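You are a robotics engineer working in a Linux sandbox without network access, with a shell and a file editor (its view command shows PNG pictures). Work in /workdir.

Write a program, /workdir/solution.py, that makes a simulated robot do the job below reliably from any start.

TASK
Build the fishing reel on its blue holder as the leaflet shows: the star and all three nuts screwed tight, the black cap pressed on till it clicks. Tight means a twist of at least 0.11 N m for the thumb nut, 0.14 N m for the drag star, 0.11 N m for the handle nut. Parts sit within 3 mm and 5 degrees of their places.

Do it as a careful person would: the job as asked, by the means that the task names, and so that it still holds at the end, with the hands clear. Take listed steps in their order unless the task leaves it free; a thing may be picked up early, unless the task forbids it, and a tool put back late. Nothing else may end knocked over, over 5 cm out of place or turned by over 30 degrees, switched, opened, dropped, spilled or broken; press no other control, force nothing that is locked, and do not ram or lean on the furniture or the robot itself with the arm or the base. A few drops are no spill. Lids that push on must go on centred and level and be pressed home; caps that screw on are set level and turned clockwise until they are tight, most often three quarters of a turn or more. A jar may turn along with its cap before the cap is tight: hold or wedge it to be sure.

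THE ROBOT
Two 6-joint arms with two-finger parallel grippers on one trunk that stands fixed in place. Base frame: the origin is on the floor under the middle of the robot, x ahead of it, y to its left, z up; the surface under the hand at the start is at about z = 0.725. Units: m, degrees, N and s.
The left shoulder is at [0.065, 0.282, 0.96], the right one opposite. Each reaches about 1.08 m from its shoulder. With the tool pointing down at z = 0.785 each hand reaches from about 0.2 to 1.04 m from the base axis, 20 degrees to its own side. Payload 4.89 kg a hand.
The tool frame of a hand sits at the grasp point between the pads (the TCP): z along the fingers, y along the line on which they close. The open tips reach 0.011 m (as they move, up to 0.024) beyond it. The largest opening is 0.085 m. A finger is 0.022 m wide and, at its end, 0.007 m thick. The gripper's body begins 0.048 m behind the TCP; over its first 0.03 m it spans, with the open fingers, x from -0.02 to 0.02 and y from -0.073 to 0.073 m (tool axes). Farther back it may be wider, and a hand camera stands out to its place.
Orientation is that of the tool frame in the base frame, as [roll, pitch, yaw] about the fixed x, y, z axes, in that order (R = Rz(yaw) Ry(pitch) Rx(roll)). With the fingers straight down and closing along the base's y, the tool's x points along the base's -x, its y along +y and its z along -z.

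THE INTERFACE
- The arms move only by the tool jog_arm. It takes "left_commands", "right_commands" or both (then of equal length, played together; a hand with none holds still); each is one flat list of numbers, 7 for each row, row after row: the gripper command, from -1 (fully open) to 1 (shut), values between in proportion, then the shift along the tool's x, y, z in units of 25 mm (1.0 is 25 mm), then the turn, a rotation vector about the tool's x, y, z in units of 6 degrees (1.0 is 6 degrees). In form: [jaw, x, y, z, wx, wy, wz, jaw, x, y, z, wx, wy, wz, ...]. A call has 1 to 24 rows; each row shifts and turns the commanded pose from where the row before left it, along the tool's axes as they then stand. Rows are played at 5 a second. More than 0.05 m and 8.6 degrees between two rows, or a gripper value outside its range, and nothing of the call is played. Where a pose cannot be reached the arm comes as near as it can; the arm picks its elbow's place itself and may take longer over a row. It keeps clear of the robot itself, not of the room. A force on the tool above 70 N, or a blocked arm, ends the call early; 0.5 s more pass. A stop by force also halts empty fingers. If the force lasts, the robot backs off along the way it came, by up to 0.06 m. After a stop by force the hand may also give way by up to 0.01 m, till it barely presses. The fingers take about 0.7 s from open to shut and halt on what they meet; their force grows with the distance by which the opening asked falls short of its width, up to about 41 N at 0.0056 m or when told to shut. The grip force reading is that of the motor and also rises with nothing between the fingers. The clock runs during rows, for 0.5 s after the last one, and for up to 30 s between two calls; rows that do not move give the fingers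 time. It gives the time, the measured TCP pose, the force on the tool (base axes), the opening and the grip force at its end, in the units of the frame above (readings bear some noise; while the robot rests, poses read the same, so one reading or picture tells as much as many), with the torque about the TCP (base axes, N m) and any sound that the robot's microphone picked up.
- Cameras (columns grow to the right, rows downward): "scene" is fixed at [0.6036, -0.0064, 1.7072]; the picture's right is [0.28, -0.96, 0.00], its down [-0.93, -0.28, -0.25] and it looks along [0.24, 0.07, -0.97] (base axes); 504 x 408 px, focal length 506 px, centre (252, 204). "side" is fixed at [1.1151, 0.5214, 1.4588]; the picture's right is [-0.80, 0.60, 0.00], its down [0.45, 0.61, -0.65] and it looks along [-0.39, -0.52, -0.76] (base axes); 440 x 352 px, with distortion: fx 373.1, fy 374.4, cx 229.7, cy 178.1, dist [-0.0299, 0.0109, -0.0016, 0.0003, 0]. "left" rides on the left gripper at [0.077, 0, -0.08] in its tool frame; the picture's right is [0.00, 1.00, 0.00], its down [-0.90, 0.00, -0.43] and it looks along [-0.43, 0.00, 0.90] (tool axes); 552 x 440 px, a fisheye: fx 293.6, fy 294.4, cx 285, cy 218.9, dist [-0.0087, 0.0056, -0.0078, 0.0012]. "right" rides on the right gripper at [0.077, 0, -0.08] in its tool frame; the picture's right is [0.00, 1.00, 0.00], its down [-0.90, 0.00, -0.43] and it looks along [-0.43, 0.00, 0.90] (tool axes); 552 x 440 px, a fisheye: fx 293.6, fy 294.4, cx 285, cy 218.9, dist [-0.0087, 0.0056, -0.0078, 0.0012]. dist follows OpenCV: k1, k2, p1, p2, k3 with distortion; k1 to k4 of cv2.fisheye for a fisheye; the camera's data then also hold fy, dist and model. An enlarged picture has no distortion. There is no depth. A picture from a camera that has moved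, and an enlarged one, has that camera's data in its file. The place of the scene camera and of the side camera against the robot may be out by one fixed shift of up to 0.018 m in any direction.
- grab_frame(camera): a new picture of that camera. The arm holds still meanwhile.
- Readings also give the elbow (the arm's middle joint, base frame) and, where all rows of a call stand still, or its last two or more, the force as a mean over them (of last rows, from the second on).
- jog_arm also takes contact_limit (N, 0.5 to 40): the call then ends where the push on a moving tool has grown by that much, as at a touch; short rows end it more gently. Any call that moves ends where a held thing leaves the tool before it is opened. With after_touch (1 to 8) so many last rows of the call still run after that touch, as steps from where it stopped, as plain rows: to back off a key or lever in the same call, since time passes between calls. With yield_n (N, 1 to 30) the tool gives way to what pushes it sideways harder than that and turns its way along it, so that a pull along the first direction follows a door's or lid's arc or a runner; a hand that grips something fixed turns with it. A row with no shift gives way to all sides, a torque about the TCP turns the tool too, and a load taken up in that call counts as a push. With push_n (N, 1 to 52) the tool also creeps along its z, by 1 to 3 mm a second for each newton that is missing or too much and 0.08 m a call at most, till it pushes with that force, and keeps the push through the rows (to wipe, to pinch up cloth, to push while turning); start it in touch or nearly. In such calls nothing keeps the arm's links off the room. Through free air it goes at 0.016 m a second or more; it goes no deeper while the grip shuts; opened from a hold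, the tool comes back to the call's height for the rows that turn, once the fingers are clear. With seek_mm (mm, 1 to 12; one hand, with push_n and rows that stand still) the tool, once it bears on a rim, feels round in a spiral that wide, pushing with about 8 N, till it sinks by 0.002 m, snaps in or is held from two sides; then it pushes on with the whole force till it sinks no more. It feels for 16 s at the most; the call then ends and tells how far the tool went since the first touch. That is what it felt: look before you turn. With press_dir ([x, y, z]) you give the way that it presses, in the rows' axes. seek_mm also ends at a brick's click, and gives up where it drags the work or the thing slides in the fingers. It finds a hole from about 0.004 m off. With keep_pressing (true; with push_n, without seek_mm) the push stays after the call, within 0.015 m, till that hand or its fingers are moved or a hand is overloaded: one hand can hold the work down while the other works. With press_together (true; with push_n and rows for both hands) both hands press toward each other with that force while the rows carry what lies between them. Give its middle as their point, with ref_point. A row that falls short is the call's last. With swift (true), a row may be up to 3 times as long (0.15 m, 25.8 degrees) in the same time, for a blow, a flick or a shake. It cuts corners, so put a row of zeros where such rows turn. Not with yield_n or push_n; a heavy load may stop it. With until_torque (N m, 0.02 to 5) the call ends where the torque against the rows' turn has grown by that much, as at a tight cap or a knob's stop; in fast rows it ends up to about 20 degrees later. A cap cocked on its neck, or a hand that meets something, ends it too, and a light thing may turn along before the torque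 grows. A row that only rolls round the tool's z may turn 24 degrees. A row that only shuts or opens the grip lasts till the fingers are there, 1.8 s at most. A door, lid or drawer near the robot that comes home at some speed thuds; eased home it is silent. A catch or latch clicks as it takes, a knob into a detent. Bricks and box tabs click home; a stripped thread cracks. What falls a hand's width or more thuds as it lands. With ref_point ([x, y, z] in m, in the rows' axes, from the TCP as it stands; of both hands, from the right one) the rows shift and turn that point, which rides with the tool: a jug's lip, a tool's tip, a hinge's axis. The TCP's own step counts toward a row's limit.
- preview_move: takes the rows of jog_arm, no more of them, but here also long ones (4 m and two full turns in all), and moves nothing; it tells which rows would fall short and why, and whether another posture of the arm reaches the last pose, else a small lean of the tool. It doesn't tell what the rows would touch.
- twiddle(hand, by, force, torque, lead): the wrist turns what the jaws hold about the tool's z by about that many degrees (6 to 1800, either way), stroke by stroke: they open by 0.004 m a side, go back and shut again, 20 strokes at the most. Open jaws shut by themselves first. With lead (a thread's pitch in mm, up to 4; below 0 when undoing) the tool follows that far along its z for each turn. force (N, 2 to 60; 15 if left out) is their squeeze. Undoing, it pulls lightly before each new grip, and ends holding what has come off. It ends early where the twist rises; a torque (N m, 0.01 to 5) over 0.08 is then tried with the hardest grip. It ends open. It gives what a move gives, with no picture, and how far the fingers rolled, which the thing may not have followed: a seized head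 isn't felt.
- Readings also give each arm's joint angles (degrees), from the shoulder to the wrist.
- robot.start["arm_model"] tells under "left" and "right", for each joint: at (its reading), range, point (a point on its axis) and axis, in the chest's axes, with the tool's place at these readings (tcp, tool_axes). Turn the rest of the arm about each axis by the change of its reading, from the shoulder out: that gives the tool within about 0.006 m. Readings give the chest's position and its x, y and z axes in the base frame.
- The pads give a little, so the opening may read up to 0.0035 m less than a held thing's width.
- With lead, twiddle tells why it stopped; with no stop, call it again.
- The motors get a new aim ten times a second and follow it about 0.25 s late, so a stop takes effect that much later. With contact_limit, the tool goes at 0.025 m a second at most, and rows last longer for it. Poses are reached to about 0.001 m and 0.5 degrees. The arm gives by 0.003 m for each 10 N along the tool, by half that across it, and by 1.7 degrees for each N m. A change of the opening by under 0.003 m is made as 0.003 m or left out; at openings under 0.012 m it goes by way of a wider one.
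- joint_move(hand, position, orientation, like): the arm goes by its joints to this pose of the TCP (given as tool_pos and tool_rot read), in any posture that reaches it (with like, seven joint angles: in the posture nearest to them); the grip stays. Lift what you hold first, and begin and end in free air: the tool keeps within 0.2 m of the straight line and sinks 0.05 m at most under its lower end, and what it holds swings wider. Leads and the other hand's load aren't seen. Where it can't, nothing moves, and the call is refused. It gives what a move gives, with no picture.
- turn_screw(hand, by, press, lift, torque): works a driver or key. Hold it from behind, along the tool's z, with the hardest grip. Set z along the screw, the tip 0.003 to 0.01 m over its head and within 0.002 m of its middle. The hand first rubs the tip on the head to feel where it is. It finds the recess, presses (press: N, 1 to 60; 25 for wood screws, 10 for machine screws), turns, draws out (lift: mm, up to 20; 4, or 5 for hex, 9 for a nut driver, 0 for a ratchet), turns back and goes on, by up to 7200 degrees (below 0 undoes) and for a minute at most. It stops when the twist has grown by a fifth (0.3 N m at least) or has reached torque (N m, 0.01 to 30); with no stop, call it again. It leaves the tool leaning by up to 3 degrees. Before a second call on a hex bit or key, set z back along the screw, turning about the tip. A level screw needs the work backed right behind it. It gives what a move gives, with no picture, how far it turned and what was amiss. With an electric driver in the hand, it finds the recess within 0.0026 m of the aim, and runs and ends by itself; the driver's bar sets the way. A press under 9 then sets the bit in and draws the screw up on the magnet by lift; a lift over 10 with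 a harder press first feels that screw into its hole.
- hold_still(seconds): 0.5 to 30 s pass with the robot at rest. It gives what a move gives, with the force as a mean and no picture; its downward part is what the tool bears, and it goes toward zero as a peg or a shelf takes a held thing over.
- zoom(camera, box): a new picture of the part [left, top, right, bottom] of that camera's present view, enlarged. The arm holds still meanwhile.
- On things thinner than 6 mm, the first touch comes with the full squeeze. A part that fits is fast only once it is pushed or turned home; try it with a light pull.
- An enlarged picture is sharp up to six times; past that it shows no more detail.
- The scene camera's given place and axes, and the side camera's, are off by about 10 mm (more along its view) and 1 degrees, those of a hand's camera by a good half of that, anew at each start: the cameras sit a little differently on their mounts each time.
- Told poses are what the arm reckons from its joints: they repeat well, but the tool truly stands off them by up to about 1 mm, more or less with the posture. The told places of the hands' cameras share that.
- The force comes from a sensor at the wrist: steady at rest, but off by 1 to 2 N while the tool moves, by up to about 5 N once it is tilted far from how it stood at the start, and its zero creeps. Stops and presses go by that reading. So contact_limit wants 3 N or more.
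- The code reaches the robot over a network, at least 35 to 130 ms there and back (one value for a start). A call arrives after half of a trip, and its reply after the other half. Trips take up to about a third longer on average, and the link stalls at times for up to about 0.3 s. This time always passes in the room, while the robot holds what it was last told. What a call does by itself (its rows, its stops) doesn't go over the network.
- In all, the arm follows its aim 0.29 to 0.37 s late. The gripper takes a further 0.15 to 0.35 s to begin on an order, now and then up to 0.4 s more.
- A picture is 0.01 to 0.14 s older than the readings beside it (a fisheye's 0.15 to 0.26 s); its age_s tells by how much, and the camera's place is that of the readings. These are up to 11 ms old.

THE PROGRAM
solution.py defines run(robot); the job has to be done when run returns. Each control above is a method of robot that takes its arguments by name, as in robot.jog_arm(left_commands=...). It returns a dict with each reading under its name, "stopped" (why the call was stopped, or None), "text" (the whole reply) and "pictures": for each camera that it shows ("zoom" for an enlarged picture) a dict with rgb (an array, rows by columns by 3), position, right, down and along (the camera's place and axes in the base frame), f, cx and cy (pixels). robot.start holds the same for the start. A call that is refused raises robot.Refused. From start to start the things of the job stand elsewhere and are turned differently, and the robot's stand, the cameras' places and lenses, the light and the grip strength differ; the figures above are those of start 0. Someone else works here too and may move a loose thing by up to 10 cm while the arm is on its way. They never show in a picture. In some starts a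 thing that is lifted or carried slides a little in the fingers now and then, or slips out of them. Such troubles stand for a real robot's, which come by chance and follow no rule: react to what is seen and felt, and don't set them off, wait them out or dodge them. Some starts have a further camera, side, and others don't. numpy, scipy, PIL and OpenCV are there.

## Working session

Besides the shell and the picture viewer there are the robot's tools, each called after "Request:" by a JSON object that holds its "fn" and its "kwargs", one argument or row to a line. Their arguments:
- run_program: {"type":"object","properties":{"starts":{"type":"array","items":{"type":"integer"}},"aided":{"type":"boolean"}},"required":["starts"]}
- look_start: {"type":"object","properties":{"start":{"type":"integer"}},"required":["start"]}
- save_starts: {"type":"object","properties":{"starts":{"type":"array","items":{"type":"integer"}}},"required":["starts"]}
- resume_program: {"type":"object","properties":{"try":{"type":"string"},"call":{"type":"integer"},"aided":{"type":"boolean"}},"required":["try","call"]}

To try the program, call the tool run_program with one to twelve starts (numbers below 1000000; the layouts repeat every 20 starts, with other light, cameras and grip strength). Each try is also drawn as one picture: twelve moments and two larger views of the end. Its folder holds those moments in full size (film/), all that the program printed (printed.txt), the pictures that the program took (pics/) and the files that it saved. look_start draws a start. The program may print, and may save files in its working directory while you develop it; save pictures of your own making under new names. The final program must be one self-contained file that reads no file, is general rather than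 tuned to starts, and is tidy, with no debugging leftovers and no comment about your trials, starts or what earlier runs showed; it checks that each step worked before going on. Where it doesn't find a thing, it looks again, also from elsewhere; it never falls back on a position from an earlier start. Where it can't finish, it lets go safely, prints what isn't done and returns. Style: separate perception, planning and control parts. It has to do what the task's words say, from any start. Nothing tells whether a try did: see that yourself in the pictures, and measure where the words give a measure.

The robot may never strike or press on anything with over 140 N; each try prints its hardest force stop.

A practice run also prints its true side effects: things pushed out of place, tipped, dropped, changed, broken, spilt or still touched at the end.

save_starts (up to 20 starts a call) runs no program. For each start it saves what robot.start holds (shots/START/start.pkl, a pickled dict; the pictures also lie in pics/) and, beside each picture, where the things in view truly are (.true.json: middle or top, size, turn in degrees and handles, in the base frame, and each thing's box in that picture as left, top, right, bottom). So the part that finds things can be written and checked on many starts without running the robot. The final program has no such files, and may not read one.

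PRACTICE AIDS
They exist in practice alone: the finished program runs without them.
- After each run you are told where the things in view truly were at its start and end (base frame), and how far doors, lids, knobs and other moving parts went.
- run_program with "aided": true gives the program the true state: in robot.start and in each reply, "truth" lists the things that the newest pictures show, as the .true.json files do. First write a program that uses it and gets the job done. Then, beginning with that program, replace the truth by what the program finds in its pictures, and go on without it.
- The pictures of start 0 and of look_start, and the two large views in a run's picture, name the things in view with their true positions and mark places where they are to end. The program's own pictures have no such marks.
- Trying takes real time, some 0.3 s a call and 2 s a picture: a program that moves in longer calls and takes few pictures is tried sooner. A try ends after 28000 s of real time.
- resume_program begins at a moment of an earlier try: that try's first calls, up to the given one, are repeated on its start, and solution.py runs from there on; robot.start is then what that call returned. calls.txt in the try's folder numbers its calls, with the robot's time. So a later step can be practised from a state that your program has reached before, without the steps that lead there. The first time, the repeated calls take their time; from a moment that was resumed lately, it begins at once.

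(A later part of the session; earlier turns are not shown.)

```bash
cd /workdir; awk '/## DO 15 crank/{f=1} f' runs/018_start6/log.txt | cut -c1-210 | head -120
```

```text
## DO 15 crank call 842 real 3314
 843 t1194 +2s r jog1 p[790.1 -24.5 896.0] r[-179.7 0.0 64.7] F[-0.2 -0.5 0.3] T[0.09 -0.07 -0.04] w27.3 g0 
 844 t1199 +4s r jog19 p[790.4 -24.6 931.9] r[180.0 0.1 -160.4] F[-0.6 0.0 0.1] T[0.04 -0.14 -0.05] w27.3 g0 
 845 zoom right
 846 t1202 +2s r jog10 p[790.4 -24.5 930.8] r[179.9 0.1 -100.3] F[-0.5 -0.2 0.2] T[0.06 -0.13 -0.04] w27.3 g0 
 847 t1202 +1s r jog1 p[790.4 -24.5 930.9] r[179.9 0.1 -100.4] F[-0.4 -0.1 0.4] T[0.02 -0.1 -0.03] w27.3 g0 
 848 zoom right
     track holder views[845, 848] s=0.89 at [790.55  -0.53 734.74] yaw -0.7 tilt 0.1 moved [0.17 0.26 0.06] 0.3 cpu 0.3
 849 t1206 +3s r jog10 p[872.7 -289.2 791.3] r[-179.8 -0.1 -69.1] F[-0.1 0.1 0.3] T[0.01 -0.08 -0.01] w27.3 g0 
 850 t1207 +1s r jog1 p[872.5 -288.8 791.0] r[-179.8 -0.2 -69.2] F[-0.1 -0.2 0.2] T[0.04 -0.07 -0.02] w27.3 g0 
 851 zoom right
 852 t1210 +2s r jog10 p[872.0 -289.1 790.0] r[179.9 -0.2 -129.0] F[-0.6 -0.1 0.5] T[0.04 -0.13 -0.03] w27.3 g0 
 853 t1210 +1s r jog1 p[872.0 -289.1 790.0] r[179.9 -0.2 -129.0] F[-0.6 0.0 0.5] T[0.02 -0.13 -0.02] w27.3 g0 
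 854 zoom right
     track crank views[851, 854] s=0.67 at [ 871.24 -288.53  735.82] yaw 150.8 tilt 0.1 moved [-0.87  0.09 -1.18] 0.1 cpu 0.2 ERR [ 0.24 -0.53 -1.18] -0.2
 855 t1212 +2s r jog3 p[871.3 -288.0 780.1] r[179.9 -0.2 -129.0] F[-0.3 0.1 0.8] T[0.0 -0.07 -0.02] w27.3 g0 
 856 t1213 +1s r jog1 p[871.4 -288.1 780.2] r[179.9 -0.2 -129.0] F[-0.3 -0.5 0.2] T[0.08 -0.08 -0.01] w27.3 g0 
 857 t1214 +1s r jog2 p[871.4 -288.9 780.0] r[-180.0 0.5 -129.5] F[-0.2 -0.1 0.5] T[0.03 -0.08 -0.01] w27.3 g0 
 858 t1215 +1s r jog2 p[871.3 -288.7 776.8] r[179.9 -0.2 -129.0] F[-0.1 -0.4 0.8] T[0.06 -0.05 -0.02] w27.3 g0 
 859 t1216 +1s r jog2 p[871.3 -288.7 773.6] r[179.9 -0.2 -129.0] F[0.0 -0.1 0.6] T[0.02 -0.03 -0.01] w27.3 g0 
 860 t1218 +1s r jog4 p[871.3 -288.8 762.2] r[179.9 -0.2 -129.0] F[-0.5 0.1 0.5] T[-0.01 -0.11 -0.01] w27.3 g0 {'contact_limit': 6.0}
 861 t1219 +8s r jog1 p[871.2 -288.5 762.3] r[179.9 0.0 -129.5] F[-0.3 0.1 0.9] T[-0.01 -0.09 -0.02] w17.7 g34 
 862 zoom right
     track crank views[862] s=0.68 at [ 871.16 -288.72  735.82] yaw 150.7 tilt 0.1 moved [-0.08 -0.19 -0.  ] 0.2 cpu 0.1 ERR [ 0.16 -0.72 -1.18] -0.3
## take crank right lean 0 cost 0.7 drop 0.9 grasp err [ 0.07 -0.27  0.38] 0.2
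 863 t1220 +5s r jog2 p[871.4 -288.4 779.3] r[179.9 0.0 -129.5] F[0.1 -0.6 -0.6] T[0.09 -0.02 -0.02] w17.7 g33 
 864 t1224 +6s r jog17 p[788.1 -24.8 925.9] r[179.9 0.1 -100.5] F[-0.2 -0.7 -0.2] T[0.13 -0.1 -0.04] w17.7 g34 
 865 t1225 +1s r jog1 p[788.2 -24.9 925.8] r[179.9 0.1 -100.5] F[0.0 -0.7 -0.3] T[0.14 -0.07 -0.04] w17.7 g34 
 866 zoom right
     track crank views[866] s=0.66 at [788.3  -25.03 899.34] yaw 179.6 tilt 0.3 moved [0.01 0.03 0.03] 0.1 cpu 0.1 ERR [ 0.3  -0.03 -1.66] 0.6
 867 t1226 +2s r jog2 p[790.4 -24.5 924.1] r[-179.9 -0.4 -101.0] F[-0.1 -0.5 -0.2] T[0.07 -0.07 -0.04] w17.7 g34 
 868 t1228 +1s r jog2 p[790.3 -23.7 921.6] r[-179.9 -0.4 -101.0] F[0.1 -0.1 0.5] T[0.03 -0.02 -0.01] w17.7 g34 
 869 t1229 +1s r jog2 p[790.5 -23.7 917.9] r[179.9 0.1 -101.0] F[-0.1 -0.1 -0.2] T[0.02 -0.07 -0.02] w17.7 g34 
 870 t1230 +6s r jog5 p[790.4 -23.9 895.0] r[179.9 0.1 -101.0] F[-0.4 0.1 0.0] T[0.01 -0.1 -0.01] w17.7 g34 {'contact_limit': 6.0}
 871 t1231 +2s r jog1 p[790.4 -23.9 895.1] r[179.9 0.1 -101.0] F[0.2 0.3 0.0] T[-0.02 -0.03 -0.01] w17.7 g33 
 872 zoom right
     track crank views[872] s=0.67 at [790.5  -24.02 868.57] yaw 179.0 tilt 0.3 moved [ 0.01  0.01 -0.07] 0.1 cpu 0.1 ERR [ 0.5  -0.02 -0.43] 0.0
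## descend crank True at [0.16 0.43 2.83] hand [0.12 0.31 2.83]
 873 t1233 +9s r jog1 p[790.4 -23.9 895.1] r[179.9 0.1 -101.0] F[0.2 -0.1 0.9] T[0.04 -0.01 -0.01] w26.7 g0 
 874 zoom right
     track crank views[874] s=0.68 at [790.51 -24.18 867.87] yaw 178.6 tilt 0.1 moved [0.16 0.27 2.13] 0.7 cpu 0.1 ERR [ 0.51 -0.18 -1.13] -0.4
 875 t1234 +1s r jog1 p[790.5 -23.9 911.3] r[179.9 0.1 -101.0] F[0.0 -0.5 0.1] T[0.09 -0.05 -0.05] w26.7 g0 
## DO 16 handle nut call 875 real 3390
 876 t1236 +2s r jog1 p[790.4 -23.9 911.4] r[179.9 0.1 -101.0] F[-0.1 -0.2 0.3] T[0.04 -0.08 -0.05] w26.7 g0 
 877 t1241 +4s r jog18 p[790.3 -24.2 933.6] r[-179.9 0.2 134.7] F[0.2 -0.5 0.3] T[0.08 -0.03 -0.02] w26.7 g0 
 878 zoom right
 879 t1244 +2s r jog10 p[790.5 -24.2 934.1] r[-179.9 -0.2 -165.8] F[-0.2 -0.1 0.0] T[0.02 -0.07 -0.03] w26.7 g0 
 880 zoom right
     track holder views[878, 880] s=0.84 at [790.48  -0.65 734.69] yaw -0.7 tilt 0.0 moved [-0.06 -0.12 -0.05] 0.0 cpu 0.3
 881 t1247 +3s r jog12 p[710.0 -76.8 790.7] r[180.0 0.2 -105.1] F[-0.3 0.0 0.8] T[0.01 -0.1 -0.02] w26.7 g0 
 882 t1248 +1s r jog1 p[709.9 -77.1 790.7] r[-179.9 0.2 -105.1] F[-0.2 -0.2 0.7] T[0.05 -0.08 -0.01] w26.7 g0 
 883 zoom right
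 884 t1251 +2s r jog10 p[711.0 -77.3 789.8] r[-179.8 0.2 -165.1] F[-0.2 -0.1 0.8] T[0.03 -0.07 -0.02] w26.7 g0 
 885 t1252 +1s r jog1 p[711.0 -77.3 789.7] r[-179.8 0.2 -165.0] F[-0.5 -0.2 0.7] T[0.06 -0.1 -0.02] w26.7 g0 
 886 zoom right
     track handle nut views[883, 886] s=0.65 at [710.19 -77.47 734.45] yaw -0.2 tilt 0.2 moved [-0.43 -0.23 -2.54] 0.2 cpu 0.2
 887 t1254 +2s r jog3 p[710.1 -77.3 789.6] r[-179.8 0.2 -165.0] F[-0.2 -0.1 0.6] T[0.03 -0.06 -0.01] w26.7 g0 
 888 t1255 +1s r jog1 p[710.1 -77.3 789.7] r[-179.8 0.2 -165.0] F[-0.4 -0.3 0.8] T[0.07 -0.08 0.0] w26.7 g0 
 889 t1256 +1s r jog2 p[710.0 -77.2 788.5] r[179.7 0.3 -165.5] F[-0.6 -0.1 0.6] T[0.05 -0.12 -0.02] w26.7 g0 
 890 t1257 +1s r jog2 p[710.0 -77.6 785.7] r[179.7 0.3 -165.5] F[-0.4 -0.2 0.9] T[0.05 -0.1 -0.03] w26.7 g0 
 891 t1258 +1s r jog2 p[710.1 -77.4 782.4] r[-179.8 0.2 -165.0] F[-0.2 -0.2 0.3] T[0.05 -0.04 -0.01] w26.7 g0 
 892 t1260 +1s r jog5 p[709.9 -77.4 762.7] r[-179.8 0.2 -165.0] F[-0.2 -0.3 0.6] T[0.07 -0.07 -0.02] w26.7 g0 {'contact_limit': 6.0}
 893 t1261 +5s r jog1 p[709.9 -77.4 762.6] r[-179.8 0.2 -165.0] F[0.1 0.0 0.5] T[0.04 -0.01 -0.02] w15.7 g34 
 894 zoom right
     track handle nut views[894] s=0.52 at [709.66 -77.65 734.44] yaw -0.2 tilt 0.2 moved [-0.53 -0.18 -0.01] 0.0 cpu 0.1
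## take handle nut right lean 0 cost 0.3 drop 0.0 grasp err [ 0.32  0.27 -0.41] 0.3
 895 t1262 +4s r jog2 p[709.9 -77.6 780.4] r[-179.8 0.2 -165.0] F[-0.2 0.0 -0.3] T[0.01 -0.06 -0.04] w15.7 g34 
 896 t1265 +3s r jog9 p[791.6 -25.1 927.3] r[-179.9 0.1 -165.5] F[-0.2 0.2 0.3] T[-0.01 -0.08 -0.04] w15.7 g34 
 897 t1266 +1s r jog1 p[791.7 -25.0 926.9] r[-179.9 0.1 -165.5] F[0.0 -0.3 -0.2] T[0.06 -0.05 -0.03] w15.7 g33 
 898 zoom right
     track handle nut views[898] s=0.62 at [794.09 -24.55 896.45] yaw -0.5 tilt 3.7 moved [ 2.7   0.66 -2.29] 3.7 cpu 0.1
## SLID handle nut [-2.77 -0.03  2.3 ] [1.17 3.46 0.29]
 899 t1267 +1s r jog2 p[789.2 -23.9 924.5] r[-178.8 -3.5 -165.5] F[-0.3 -0.2 0.6] T[0.04 -0.08 0.0] w15.7 g34 
 900 t1268 +1s r jog2 p[789.3 -23.8 922.5] r[-178.9 -3.4 -165.5] F[-0.2 -0.2 0.7] T[0.05 -0.07 -0.01] w15.7 g34 
 901 t1269 +1s r jog2 p[789.6 -23.9 919.3] r[-178.9 -3.4 -165.5] F[-0.1 0.3 1.0] T[-0.02 -0.05 0.01] w15.7 g34 
 902 t1270 +9s r jog4 p[789.8 -24.0 912.8] r[-178.9 -3.0 -165.5] F[-0.3 -0.2 1.0] T[0.04 -0.1 -0.03] w15.7 g34 {'contact_limit': 6.0} stopped in row 4 (right hand): the force on the tool changed by as much as w
 903 t1271 +2s r jog1 p[789.5 -23.6 912.9] r[-178.4 -3.6 -165.5] F[-0.4 -0.3 0.6] T[0.06 -0.1 -0.02] w15.7 g34 
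 904 zoom right
     track handle nut views[904] s=0.70 at [781.62 -25.57 892.14] yaw -0.5 tilt 3.7 moved [-8.56 -1.15  9.77] 3.6 cpu 0.1
## SLID handle nut [ 9.17  0.77 -9.23] [ 1.06 -3.46 -0.02]
 905 t1273 +15s r jog4 p[790.6 -23.3 908.8] r[-178.5 -3.8 -166.5] F[0.1 -1.4 0.5] T[0.07 -0.09 -0.01] w15.7 g33 
 906 t1274 +10s r jog2 p[790.6 -23.3 908.3] r[-178.6 -3.8 -166.5] F[0.2 -0.6 0.8] T[0.04 -0.04 -0.02] w15.7 g34 
##  feel_round True
 907 t1275 +12s r jog2 p[790.6 -23.3 908.3] r[-178.6 -3.8 -166.5] F[-0.3 -0.2 2.1] T[0.03 -0.07 -0.02] w15.7 g34 {'contact_limit': 6.0} stopped in row 2 (right hand): the force on the tool changed by as much as
 908 t1276 +11s r jog1 p[790.6 -23.3 908.3] r[-178.6 -3.8 -166.5] F[-0.1 -0.6 1.4] T[0.1 -0.08 -0.02] w15.7 g34 
 909 zoom right
     track handle nut views[909] s=0.75 at [784.66 -25.09 885.76] yaw -1.5 tilt 1.6 moved [ 2.06 -0.01 -1.81] 2.6 cpu 0.1
## SLID handle nut [-2.11 -0.45  1.68] [-1.31  2.25 -0.06]
 910 t1278 +18s r jog4 p[791.3 -23.6 908.4] r[-178.6 -3.8 -167.0] F[-4.1 -3.1 7.5] T[0.02 0.03 -0.02] w15.7 g34 
 911 t1279 +17s r jog4 p[790.1 -23.7 908.4] r[-178.4 -3.5 -165.4] F[4.8 -0.1 6.2] T[0.07 -0.21 0.0] w15.7 g34 
 912 t1281 +15s r jog4 p[790.7 -24.1 908.3] r[-178.6 -3.7 -164.7] F[-3.3 1.9 6.0] T[0.05 -0.01 -0.01] w15.7 g34 
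 913 t1282 +17s r jog4 p[791.2 -23.4 908.3] r[-178.4 -3.7 -167.1] F[-4.7 -6.0 7.0] T[-0.03 0.05 -0.02] w15.7 g34 
 914 t1283 +12s r jog2 p[791.2 -23.3 908.3] r[-178.4 -3.8 -167.1] F[-3.5 -5.8 2.1] T[-0.06 0.01 -0.01] w15.7 g34 
##  feel_round False
## descend handle nut False at [-5.48 -0.58 12.07] hand [-4.27 -0.42 11.9 ]
 915 t1284 +8s r jog2 p[792.6 -21.1 925.9] r[-178.6 -3.6 -167.1] F[-0.3 -0.1 0.5] T[0.04 -0.09 -0.02] w15.7 g34 
 916 t1285 +2s r jog3 p[795.8 -23.0 923.7] r[-178.9 -2.5 -165.4] F[-0.2 0.1 0.5] T[0.01 -0.08 -0.01] w15.7 g34 
 917 t1286 +1s r jog1 p[795.8 -23.0 923.9] r[-178.9 -2.5 -165.4] F[0.2 0.1 0.7] T[0.01 -0.01 -0.01] w15.7 g34 
 918 zoom right
     track handle nut views[918] s=0.59 at [790.33 -24.67 901.22] yaw -0.4 tilt 0.3 moved [-0.03 -0.01  0.  ] 0.0 cpu 0.1
 919 t1288 +2s r jog2 p[794.8 -23.1 922.2] r[-178.8 -2.0 -165.4] F[0.4 0.4 0.6] T[-0.05 0.02 -0.02] w15.7 g34 
 920 t1289 +1s r jog2 p[795.8 -23.1 919.0] r[-178.8 -2.0 -165.4] F[0.3 -0.1 0.6] T[0.02 0.0 0.01] w15.7 g34 
 921 t1290 +1s r jog2 p[794.6 -22.3 916.0] r[-178.8 -2.0 -165.4] F[-0.1 0.0 0.7] T[0.02 -0.07 -0.01] w15.7 g34 
 922 t1291 +6s r jog4 p[795.6 -22.0 913.5] r[-178.8 -2.0 -165.4] F[-0.7 0.1 1.3] T[0.0 -0.09 0.01] w15.7 g33 {'contact_limit': 6.0} stopped in row 3 (right hand): the force on the tool changed by as much as was
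 923 t1292 +7s r jog1 p[795.6 -22.0 913.5] r[-178.8 -2.0 -165.4] F[-0.5 0.5 0.5] T[-0.06 -0.09 0.0] w15.7 g34 
 924 zoom right
     track handle nut views[924] s=0.60 at [790.37 -23.63 890.81] yaw -0.4 tilt 0.2 moved [0.04 0.02 0.03] 0.0 cpu 0.1
 925 t1293 +15s r jog4 p[797.0 -22.4 913.5] r[-178.9 -2.3 -166.0] F[-1.3 -0.9 5.6] T[-0.07 0.0 0.01] w15.7 g33 
 926 t1295 +16s r jog4 p[793.4 -22.2 913.5] r[-179.0 -2.0 -164.2] F[1.0 1.1 5.4] T[0.1 -0.06 -0.03] w15.7 g34 
 927 t1296 +14s r jog4 p[796.4 -24.6 913.6] r[-178.8 -2.1 -163.7] F[-1.9 0.2 6.0] T[0.05 0.0 -0.02] w15.7 g34 
 928 t1298 +14s r jog4 p[797.7 -20.9 913.6] r[-178.7 -1.8 -165.8] F[0.2 -1.8 4.7] T[0.03 -0.07 0.01] w15.7 g34 
 929 t1299 +8s r jog2 p[797.2 -20.7 913.5] r[-178.8 -1.9 -165.8] F[0.0 -0.1 0.1] T[0.05 -0.05 -0.01] w15.7 g34 
##  feel_round False
## descend handle nut False at [ 0.23  0.88 17.12] hand [ 1.74  2.21 17.14]
 930 t1300 +2s r jog2 p[796.7 -20.9 931.7] r[-178.8 -1.9 -165.8] F[-0.3 0.2 0.4] T[-0.01 -0.1 -0.03] w15.7 g33 
 931 t1301 +2s r jog3 p[796.1 -23.0 923.1] r[-178.9 -2.4 -165.8] F[-0.1 -0.3 0.0] T[0.06 -0.06 0.0] w15.7 g34 
 932 t1302 +1s r jog1 p[796.1 -22.9 923.2] r[-178.8 -2.4 -165.8] F[-0.3 0.0 0.6] T[0.01 -0.08 0.01] w15.7 g34 
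 933 zoom right
     track handle nut views[933] s=0.61 at [790.71 -24.53 900.56] yaw -0.8 tilt 0.3 moved [0.01 0.   0.01] 0.0 cpu 0.1
 934 t1303 +2s r jog2 p[795.1 -23.1 921.1] r[-179.3 -2.4 -165.8] F[0.1 0.1 0.4] T[0.01 -0.03 0.0] w15.7 g34 
```

```bash
cd /workdir; cat src/20_shapes.py; cat dev/vis.py; cat dev/mont.py
```

```text
# ----------------------------------------------------------------------------
# The robot's hand and the reel.  A part's frame has its origin in the middle
# of its foot, z up, and its axes along the holder's when it is fitted.
# ----------------------------------------------------------------------------

TABLE_Z = 725.0
BOARD_Z = 737.0
CENTRE = (0.0, 0.0)
DRIVE = (0.0, -24.0)
STUDS = ((-33.4, 5.9), (33.4, 5.9))
PILLARS = ((-20.0, -28.6), (20.0, -28.6))
LOBED = hull(circle(40.0), circle(23.0, *DRIVE))


def rod(radius, low, high, at=CENTRE, shows="top bottom sides", bevel=0.0):
    return Block(circle(radius, *at), low, high, shows, bevel)


def bore(radius, height, bevel, at=CENTRE):
    return [(*at, radius, height, 1, bevel), (*at, radius, 0.0, -1, bevel)]


def ring(radius, height, bevel, bore_radius, bore_bevel):
    return Shape([rod(radius, 0.0, height, bevel=bevel)], bore(bore_radius, height, bore_bevel))


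def star_point(degrees):
    outline = np.array([(8.0, -4.4), (23.3, -2.1), (25.0, 0.0), (23.3, 2.1), (8.0, 4.4)])
    return Block(outline @ turn(UP, degrees)[:2, :2].T, 1.0, 9.0, "top bottom")


HOLDER = Shape(
    [Block(rectangle(-50, 50, -50, 50), 0.0, 9.3, "top"), rod(39.8, 10.0, 23.8, shows="top"),
     rod(40.4, 21.0, 21.8, shows="top"), rod(2.5, 24.0, 103.0, shows="top sides"), rod(1.3, 103.0, 105.0, shows=""),
     Block(rectangle(36, 48, -24, 36), 40.0, 62.0, "")]
    + [rod(3.5, 10.0, 10.5, (x, y), "top") for x in (-42, 42) for y in (-42, 42)]
    + [rod(3.5, 24.0, 72.0, at, "top sides") for at in PILLARS]
    + [block for at in STUDS for block in (rod(4.0, 24.0, 72.0, at, "top sides"), rod(2.5, 72.0, 113.0, at, "sides"),
                                           rod(1.3, 113.0, 116.0, at, ""))])

BOARD = Shape([Block(rectangle(-160, 120, -325, 325), -12.0, 0.0, "top")])
NEST = Shape([Block(rectangle(52, 62, -30, 30) @ turn(UP, a)[:2, :2], 0.0, 8.0, "top") for a in range(0, 360, 90)])
PEG = Shape([rod(3.5, 0.0, 9.0)])

SHAPES = {
    "spool": Shape([rod(28.0, 0.0, 3.0, bevel=0.5), rod(26.0, 3.0, 43.0, shows="sides"), rod(28.0, 43.0, 46.0, bevel=0.5),
                    rod(8.0, 46.0, 56.0, shows="top sides", bevel=0.5)], bore(2.8, 56.0, 0.5)),
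    "plate": Shape([Block(LOBED, 0.0, 4.0), rod(4.75, 4.0, 61.0, DRIVE), rod(2.5, 61.0, 78.0, DRIVE, "sides")],
                   bore(8.4, 4.0, 0.0) + bore(2.9, 4.0, 0.0, STUDS[0]) + bore(2.9, 4.0, 0.0, STUDS[1])),
    "ratchet": ring(12.8, 7.0, 0.0, 5.4, 0.8),
    "pinion": ring(6.3, 15.0, 0.0, 2.9, 0.7),
    "gear": ring(16.7, 10.0, 0.0, 5.4, 0.8),
    "carbon washer": ring(15.0, 1.8, 0.4, 5.4, 0.4),
    "steel washer": ring(15.0, 1.8, 0.4, 5.4, 0.4),
    "sleeve": ring(8.0, 20.5, 0.4, 5.3, 0.6),
    "cover": Shape([Block(LOBED, 0.0, 30.0), rod(9.0, 30.0, 41.0, shows="top sides", bevel=0.4)],
                   [(0, 0, 3.3, 41.0, 1, 0.4), (*DRIVE, 8.8, 30.0, 1, 0.0)] + [(*at, 2.9, 30.0, 1, 0.0) for at in STUDS]),
    "thumb nut": ring(7.9, 13.0, 0.4, 2.9, 0.4),
    "cap": Shape([rod(12.0, 0.0, 14.0, bevel=0.6)], [(0, 0, 9.3, 0.0, -1, 0.0)]),
    "star": Shape([rod(10.0, 0.0, 10.0, shows="top bottom", bevel=0.4)] + [star_point(a) for a in range(30, 390, 60)],
                  bore(5.3, 10.0, 0.5)),
    "crank": Shape([rod(9.0, 0.0, 8.0, bevel=0.4), Block(rectangle(-6, 6, -45, 45), 0.0, 4.0, "top bottom")]
                   + [block for y in (-42, 42)
                      for block in (rod(9.0, 5.0, 25.0, (0, y)), rod(6.0, 25.0, 28.0, (0, y), "top"))],
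                   bore(2.9, 8.0, 0.4)),
    "handle nut": Shape([rod(8.0, 0.0, 15.5), rod(5.5, 15.5, 18.0, shows="top")], [(0, 0, 2.9, 0.0, -1, 0.0)]),
}

CAMERA_MOUNT = Pose(turn((0, 1, 0), -25.45) @ turn(UP, 90.0), (77.0, 0.0, -80.0))
SIDEWAYS = Pose([[0, 0, 1], [1, 0, 0], [0, 1, 0]])


def tip_depth(opening):
    """How far the finger tips reach past the grasp point."""
    return np.sqrt(57.1 ** 2 - (opening / 2 - 5) ** 2) - 32.46


@lru_cache(maxsize=None)
def hand_shape(opening):
    """The gripper as profiles in the tool's y and z, drawn out along its x."""
    y, z, knee = opening / 2, tip_depth(opening), 62 + 0.13 * opening
    finger = [(rectangle(y, y + 7.5, z - 37.5, z), 11),
              ([(y + 7, z - 40), (y + 14, z - 40), (y + 14, z - 10), (y + 11, z - 7), (y + 7, z - 7)], 7.5),
              ([(y, z - 55), (y + 33, z - 57), (y + 33, z - 46), (y + 19, z - 36), (y, z - 37)], 14),
              ([(max(y, 7), z - 42), (y + 14, z - 42), (y + 14, z - 55), (max(y, 7), z - 55), (7, -70), (22, -78)], 20),
              ([(y + 20, z - 50), (y + 33, z - 50), (knee, -68), (knee, -90), (knee - 25, -90)], 10)]
    blocks = [Block(hull(np.multiply(profile, (side, 1))), -half, half) for profile, half in finger for side in (1, -1)]
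    palm = [((-22, 22, -70, -48), -20, 20), ((-44, 44, -105, -66), -20, 20), ((-38, 38, -150, -95), -38, 38),
            ((-48, 48, -290, -150), -48, 48), ((-19, 19, -125, -77), -54, -20), ((-18, 18, -112, -74), 59, 98)]
    return Shape(blocks + [Block(rectangle(*box), low, high) for box, low, high in palm])


def fingers_in_view(tool, opening):
    return Body(Shape(hand_shape(round(opening)).blocks[:10]), tool @ SIDEWAYS)
import sys,pickle,glob,os,time; sys.path.insert(0,'/workdir/dev')
from reel import *
np.set_printoptions(suppress=True,precision=2,linewidth=200)
NAME={'braid spool':'spool','drive plate':'plate','pinion':'pinion','ratchet wheel':'ratchet','main gear':'gear','carbon washer':'carbon washer','steel washer':'steel washer','spacer sleeve':'sleeve','side cover':'cover','crank handle':'crank','thumb nut':'thumb nut','spool cap':'cap','drag star':'star'}
def load(f):
    d=pickle.load(open(f if f.endswith('.pkl') else f+'.pkl','rb')); p=d['pic']
    C=np.array([p['right'],p['down'],p['along']]).T; u,_,vt=np.linalg.svd(C); d['tool']=Pose(u@vt@CAMERA_MOUNT.R.T,d['p']); d['name']=f; return d
def view(d,M=CAMERA_MOUNT):
    p=d['pic']; return View(p['rgb'],p['f'],(p['cx'],p['cy']),d['tool']@M,[fingers_in_view(d['tool'],d['width'])])
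def truth(tr):
    tr=tr['things'] if isinstance(tr,dict) else tr or []; out=[]
    for t in tr:
        k=NAME[t['name']]; T=placed(t['centre'][0]*1e3,t['centre'][1]*1e3,t['foot_top_z'][0]*1e3,t['yaw']+90)
        if k in('plate','cover'): T=T@placed(0,3.5,0)
        out.append((k,T,t))
    return out
def draw(v,bodies,others=(),size=552,crop=None,up=1,col=(0,255,0),text=''):
    im=np.ascontiguousarray(v.rgb[...,::-1]); o=np.zeros(2)
    if crop is not None:
        c=v.project(crop[0]); h=crop[1]*v.scale(crop[0])/2; s=size/(2*h); o=c-h
    else: s=size/max(im.shape[:2])
    im=cv2.warpAffine(im,np.array([[s,0,-o[0]*s],[0,s,-o[1]*s]]),(size,size),flags=cv2.INTER_CUBIC)
    for b in bodies:
        c=Contour(v,b,[x for x in list(others)+list(bodies) if x is not b])
        for u in (c.pixels-o)*s: cv2.circle(im,(int(u[0]*16),int(u[1]*16)),14,col,-1,cv2.LINE_AA,4)
    im=np.ascontiguousarray(im[::-1,::-1]); cv2.putText(im,text,(3,14),0,0.5,(0,255,255),1); return im
def sheet(ims,cols,f='/workdir/tmp/m.png'):
    ims=list(ims)+[np.zeros_like(ims[0])]*(-len(ims)%cols)
    cv2.imwrite(f,np.vstack([np.hstack(ims[i:i+cols]) for i in range(0,len(ims),cols)]))
def delta(q): return CAMERA_MOUNT@Pose(Rotation.from_rotvec(q[3:6]/1e3).as_matrix(),q[:3])
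def washer_mount(run,side,verbose=False):
    f=f'{run}/mount_{side}.pk'
    if os.path.exists(f) and not verbose: return delta(pickle.load(open(f,'rb')))
    ds=[load(f'{run}/c_{side}_{i}') for i in range(5)]
    W=min((T for k,T,_ in truth(ds[0]['truth']) if k=='carbon washer'),key=lambda T:T.p[1]).p; W=np.array([*np.round(W[:2]/2)*2,745.0])
    q=np.zeros(6)
    for it in range(2):
        obs=[]
        for d in ds:
            v=view(d,delta(q)); b=Body(SHAPES['carbon washer'],placed(*W))
            if it==0: s,b=search([v],b,[],np.c_[grid(14,14,step=0.5),np.zeros(57*57)]); s,b=refine([v],b,[],[5,5,5,.01,.01,.01],slack=1.5)
            s,b=refine([v],b,[],[5,5,5,.01,.01,.01]); obs.append((d,v.camera.inverse()(b.pose.p),s))
        def res(x):
            r=[x[:3]/8,x[3:6]/15,(x[6:]-W)/[2,2,0.5]]
            for d,c,s in obs:
                e=(d['tool']@delta(x)).inverse()(x[6:])-c; n=unit(c); r+=[(e-n*(e@n))/0.2,[e@n/0.8]]
            return np.concatenate(r)
        o=least_squares(res,np.r_[q,W]); q=o.x[:6]
    if verbose: print(run[-8:],side,q,'W',o.x[6:]-W,'rms',np.sqrt(np.mean(o.fun[9:]**2)).round(2),np.array([s for _,_,s in obs]))
    pickle.dump(q,open(f,'wb')); return delta(q)
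def loadv(f):
    d=pickle.load(open(f,'rb')); rgb=cv2.imdecode(d['png'],1); cam=Pose(*d['camera'])
    hand=[fingers_in_view(Pose(*d['tool']),d['width'])] if d['tool'] is not None else []
    v=View(rgb,d['f'],d['centre'],cam,hand,valid=np.uint8(rgb.any(2)) if d['side']=='scene' else None); v.n=int(os.path.basename(f)[:4]); v.side=d['side']
    if hand: v.tool=Pose(*d['tool'])
    return v
def scan016(s):
    run=f'/workdir/runs/016_start{s}'; v=loadv(sorted(glob.glob(run+'/v/*.pk'))[0]); tr=[(k,Pose(R,p),t) for k,R,p,t in pickle.load(open(run+'/truth.pk','rb'))]
    H=pickle.load(open(run+'/mount_left.pk','rb'))[3]; return v,tr,placed(*(np.round((H[:2]-(790,0))/50)*50+(790,0)),737)
S016=(20,21,23,25,27,28,31,34,36,126)
import sys,cv2,numpy as np
# usage: mont.py out cols size files...
out,cols,size=sys.argv[1],int(sys.argv[2]),int(sys.argv[3]); fs=sys.argv[4:]
ims=[]
for f in fs:
    im=cv2.imread(f)
    if im is None: im=np.zeros((size,size,3),np.uint8)
    s=size/max(im.shape[:2]); im=cv2.resize(im,None,fx=s,fy=s,interpolation=cv2.INTER_AREA if s<1 else cv2.INTER_CUBIC)
    c=np.zeros((size,size,3),np.uint8); c[:im.shape[0],:im.shape[1]]=im[:size,:size]
    cv2.putText(c,f.split('/')[-1][:-4],(3,14),0,0.5,(0,255,255),1); ims.append(c)
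while len(ims)%cols: ims.append(np.zeros_like(ims[0]))
cv2.imwrite(out,np.vstack([np.hstack(ims[i:i+cols]) for i in range(0,len(ims),cols)]))
```

```bash
cd /workdir; R=runs/018_start6/o; python dev/mont.py tmp/m.png 4 420 $R/0883_handle_nut.jpg $R/0886_handle_nut.jpg $R/0894_handle_nut.jpg $R/0898_handle_nut.jpg $R/0904_handle_nut.jpg $R/0909_handle_nut.jpg $R/0918_handle_nut.jpg $R/0924_handle_nut.jpg; cat src/35_track.py src/30_fit.py
```

```text
RESTING = (2.0, 2.0, 0.8, 0.25, 0.25, 3.0)     # doubts about a part that stands where it is expected
ASKEW = (3.0, 3.0, 4.0, 4.0, 4.0, 5.0)


def track(views, body, others, doubt, spans):
    """Fits a body near where it is expected; farther off or tilted only where that fits clearly better."""
    near = refine(views, body, others, doubt)
    found = search(views, body, others, spans, step=max(0.5, np.prod(np.add(spans, 0.5)) ** (1 / 3) / 9))[1]
    level = refine(views, found, others, doubt)
    askew = refine(views, found, others, ASKEW, slack=1.5)
    return max((near, 0.0), (level, 0.04), (askew, 0.09), key=lambda fit: fit[0][0] - fit[1])[0]


def fit_mount(sightings, holder):
    """The camera's mount and the holder's pose, from pairs of a tool pose and the holder's pose in the camera."""
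    marks = np.array([(x, y, 15.0) for x in (-42, 42) for y in (-42, 42)] + [(*at, 100.0) for at in STUDS])

    def unpack(x):
        mount = CAMERA_MOUNT @ Pose(Rotation.from_rotvec(x[3:6], degrees=True).as_matrix(), x[:3])
        return mount, nudged(holder, x[6:]).pose

    def misses(x):
        mount, pose = unpack(x)
        found = [x / (8, 8, 10, 1, 1, 1, 20, 20, 20, 0.15, 0.15, 5), [(pose.p[2] - BOARD_Z) / 0.7]]
        for tool, seen in sightings:
            rays, miss = unit(seen(marks)), ((tool @ mount).inverse() @ pose)(marks) - seen(marks)
            found.append((miss - 0.8 * rays * np.sum(miss * rays, 1, keepdims=True)).ravel() / 0.3)
        return np.concatenate(found)

    best = least_squares(misses, np.zeros(12), loss="soft_l1")
    return *unpack(best.x), 0.3 * np.sqrt(np.mean(best.fun[13:] ** 2))


# ----------------------------------------------------------------------------
# Perception
# ----------------------------------------------------------------------------

FAINT_EDGE = 3.0     # grey levels per pixel at which an edge counts half


def sample(image, points):
    points = np.asarray(points, np.float32)
    flat = points.reshape(len(points), -1, 2)
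    values = cv2.remap(image, flat[..., 0], flat[..., 1], cv2.INTER_LINEAR)
    return values.reshape(points.shape[:-1] + image.shape[2:])


class View:
    """A picture without distortion, the camera that took it, and what of the hand is in the way."""

    def __init__(self, rgb, f, centre, camera, hand=(), valid=None):
        self.rgb, self.f, self.centre, self.camera, self.hand = rgb, f, np.array(centre, float), camera, list(hand)
        self.valid = np.ones(rgb.shape[:2], np.uint8) if valid is None else valid
        self.valid = cv2.erode(self.valid, np.ones((7, 7)), borderValue=0)
        self.grains = {}

    @cached_property
    def gradients(self):
        smooth = cv2.GaussianBlur(self.rgb.astype(np.float32), (0, 0), 0.8)
        return [cv2.Sobel(smooth, -1, dx, 1 - dx, scale=1 / 8) * self.valid[..., None] for dx in (1, 0)]

    def grain(self, blur):
        """The direction of the edge near each pixel as a vector of twice its angle, 1 long if it is clear."""
        blur = round(blur)
        if blur not in self.grains:
            gx, gy = self.gradients
            xx, yy, xy = (gx * gx).mean(2), (gy * gy).mean(2), (gx * gy).mean(2)
            grain = np.dstack([xx - yy, 2 * xy]) / (xx + yy + (1.5 * FAINT_EDGE) ** 2)[..., None]
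            self.grains[blur] = cv2.GaussianBlur(grain, (0, 0), blur) * np.hypot(1, blur / 2) if blur else grain
        return self.grains[blur]

    def project(self, points):
        local = self.camera.inverse()(points)
        return self.centre + self.f * local[..., :2] / np.maximum(local[..., 2:], 1.0)

    def scale(self, point):
        """Pixels per millimetre at a point."""
        return self.f / max((point - self.camera.p) @ self.camera.R[:, 2], 1.0)

    def on_level(self, pixels, z):
        """Where the rays through pixels meet a level plane."""
        rays = at_height((np.atleast_2d(pixels) - self.centre) / self.f, 1.0) @ self.camera.R.T
        return self.camera.p + rays * ((z - self.camera.p[2]) / rays[:, 2:])

    def laid_on(self, other):
        """This picture as another camera in the same place has it, and the pixels that it fills there."""
        mine, theirs = (np.array([(v.f, 0, v.centre[0]), (0, v.f, v.centre[1]), (0, 0, 1)]) @ v.camera.R.T for v in (self, other))
        rgb, valid = (cv2.warpPerspective(image, theirs @ np.linalg.inv(mine), other.valid.shape[::-1])
                      for image in (self.rgb, self.valid * 255))
        return rgb, valid == 255

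    def shows(self, points, others=()):
        """Which points are in the picture and not hidden."""
        seen = sample(self.valid, self.project(points)) > 0
        for bodies, grown in ((others, -0.3), (self.hand, 0.6)):
            for body in bodies:
                if seen.any():
                    seen[seen] = ~body.hides(points[seen], self.camera.p, grown)
        return seen


class Contour:
    """The edges of a body that one view should show."""

    def __init__(self, view, body, others):
        points, directions = body.shape.edges(body.pose.inverse()(view.camera.p))
        seen = view.shows(body.pose(points), [body, *others])
        self.view, self.points = view, points[seen]
        self.share = seen.mean()
        self.scale = view.scale(body.middle)
        world = body.pose(self.points)
        self.pixels = view.project(world)
        tangents = unit(view.project(world + 0.1 * directions[seen] @ body.pose.R.T) - self.pixels)
        self.normals = np.c_[-tangents[:, 1], tangents[:, 0]]

    def find_edges(self, reach):
        """Offsets (mm) and strengths of the picture's edges on a line across each point."""
        steps = np.arange(-reach * self.scale - 1, reach * self.scale + 1, 0.5)
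        n = self.normals[:, None]
        lines = self.pixels[:, None] + steps[:, None] * n
        gx, gy = (sum(sample(g, lines + k * n[..., ::-1] * (1, -1)) for k in (-1.5, 0, 1.5)) / 3
                  for g in self.view.gradients)
        across, lengthwise = gx * n[..., :1] + gy * n[..., 1:], gx * n[..., 1:] - gy * n[..., :1]
        g = np.sqrt(np.maximum((across ** 2 - lengthwise ** 2).mean(2), 0))
        before, here, after = g[:, :-2], g[:, 1:-1], g[:, 2:]
        peak = (here > before) & (here >= after)
        fraction = np.where(peak, (after - before) / np.maximum(2 * (2 * here - before - after), 1e-6), 0)
        offsets = (steps[1:-1] + 0.5 * fraction) / self.scale
        return offsets, peak * here ** 2 / (here ** 2 + FAINT_EDGE ** 2)

    def slopes(self, body):
        """How each point moves across its edge (mm) as the body shifts (mm) and turns about its middle (degrees)."""
        world = body.pose(self.points)
        moved = [self.view.project(world + 0.1 * axis) - self.pixels for axis in np.eye(3)]
        shift = np.stack([np.sum(m * self.normals, 1) for m in moved], 1) / (0.1 * self.scale)
        return np.c_[shift, np.radians(np.cross(world - body.middle, shift))]


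def contours(views, body, others):
    found = [Contour(view, body, others) for view in views]
    return [c for c in found if len(c.points) >= 12]


def nudged(body, by):
    """The body shifted by by[:3] and turned by the rotation vector by[3:] about its middle."""
    R = Rotation.from_rotvec(by[3:], degrees=True).as_matrix()
    return body.at(Pose(R @ body.pose.R, R @ (body.pose.p - body.middle) + body.middle + by[:3]))


def grid(*spans, step=1.0):
    axes = [np.arange(-(s // step), s // step + 1) * step for s in spans]
    return np.stack(np.meshgrid(*axes, indexing="ij"), -1).reshape(-1, len(spans))


def search(views, body, others, spans, step=1.0):
    """Shifts a body by up to `spans` along x, y and z, to where its edges lie best on those of the pictures."""
    shifts = grid(*spans, step=step)
    total, weight = np.zeros(len(shifts)), 1e-9
    for c in contours(views, body, others):
        view, pick = c.view, slice(None, None, 1 + len(c.points) // 110)
        local = np.float32(view.camera.inverse()(body.pose(c.points[pick])))
        nx, ny = c.normals[pick].T
        grain = view.grain(0.35 * step * c.scale)
        for first in range(0, len(shifts), 8000):
            moved = local + np.float32(shifts[first:first + 8000] @ view.camera.R)[:, None]
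            found = sample(grain, view.centre + view.f * moved[..., :2] / moved[..., 2:])
            total[first:first + 8000] += c.share * (found[..., 0] @ (nx * nx - ny * ny) + found[..., 1] @ (2 * nx * ny)) / len(nx)
        weight += c.share
    best = np.argmax(total)
    return total[best] / weight, body.at(body.pose.shifted(shifts[best]))


def refine(views, body, others, doubt, expected=None, slack=0.9):
    """Fits a body's pose to the edges near it.

    `doubt` holds how far each of the six freedoms may be from `expected`.  Returns the
    share of the body's edges that the pictures confirm, and the fitted body.
    """
    expected, stiffness = expected or body, 1 / np.square(doubt)
    support = 0.0
    for blur in (slack, slack / 2, 0.22):
        found = contours(views, body, others)
        if not found:
            return 0.0, body
        terms = [(c, c.slopes(body), *c.find_edges(3 * blur + 0.3)) for c in found]
        astray = np.r_[body.middle - expected.middle,
                       Rotation.from_matrix(body.pose.R @ expected.pose.R.T).as_rotvec(degrees=True)]
        by = np.zeros(6)
        for _ in range(6):
            normal, pull, matches = np.diag(stiffness), -stiffness * astray, []
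            for c, slopes, offsets, strengths in terms:
                misses = offsets - (slopes @ by)[:, None]
                weights = strengths * np.exp(-0.5 * misses ** 2 / (blur ** 2 + (0.5 / c.scale) ** 2))
                matches.append(np.max(strengths * np.exp(-0.5 * misses ** 2 / (0.3 ** 2 + (0.7 / c.scale) ** 2)), 1))
                weights *= strengths ** 4
                weights *= 40 * min(c.scale, 5) / np.sqrt(60 * len(slopes)) / (weights.sum(1, keepdims=True) + 0.1)
                normal += slopes.T @ (slopes * weights.sum(1)[:, None])
                pull += slopes.T @ (weights * offsets).sum(1)
            by = np.linalg.solve(normal, pull)
            support = np.concatenate(matches).mean()
        body = nudged(body, by)
    return support, body
```

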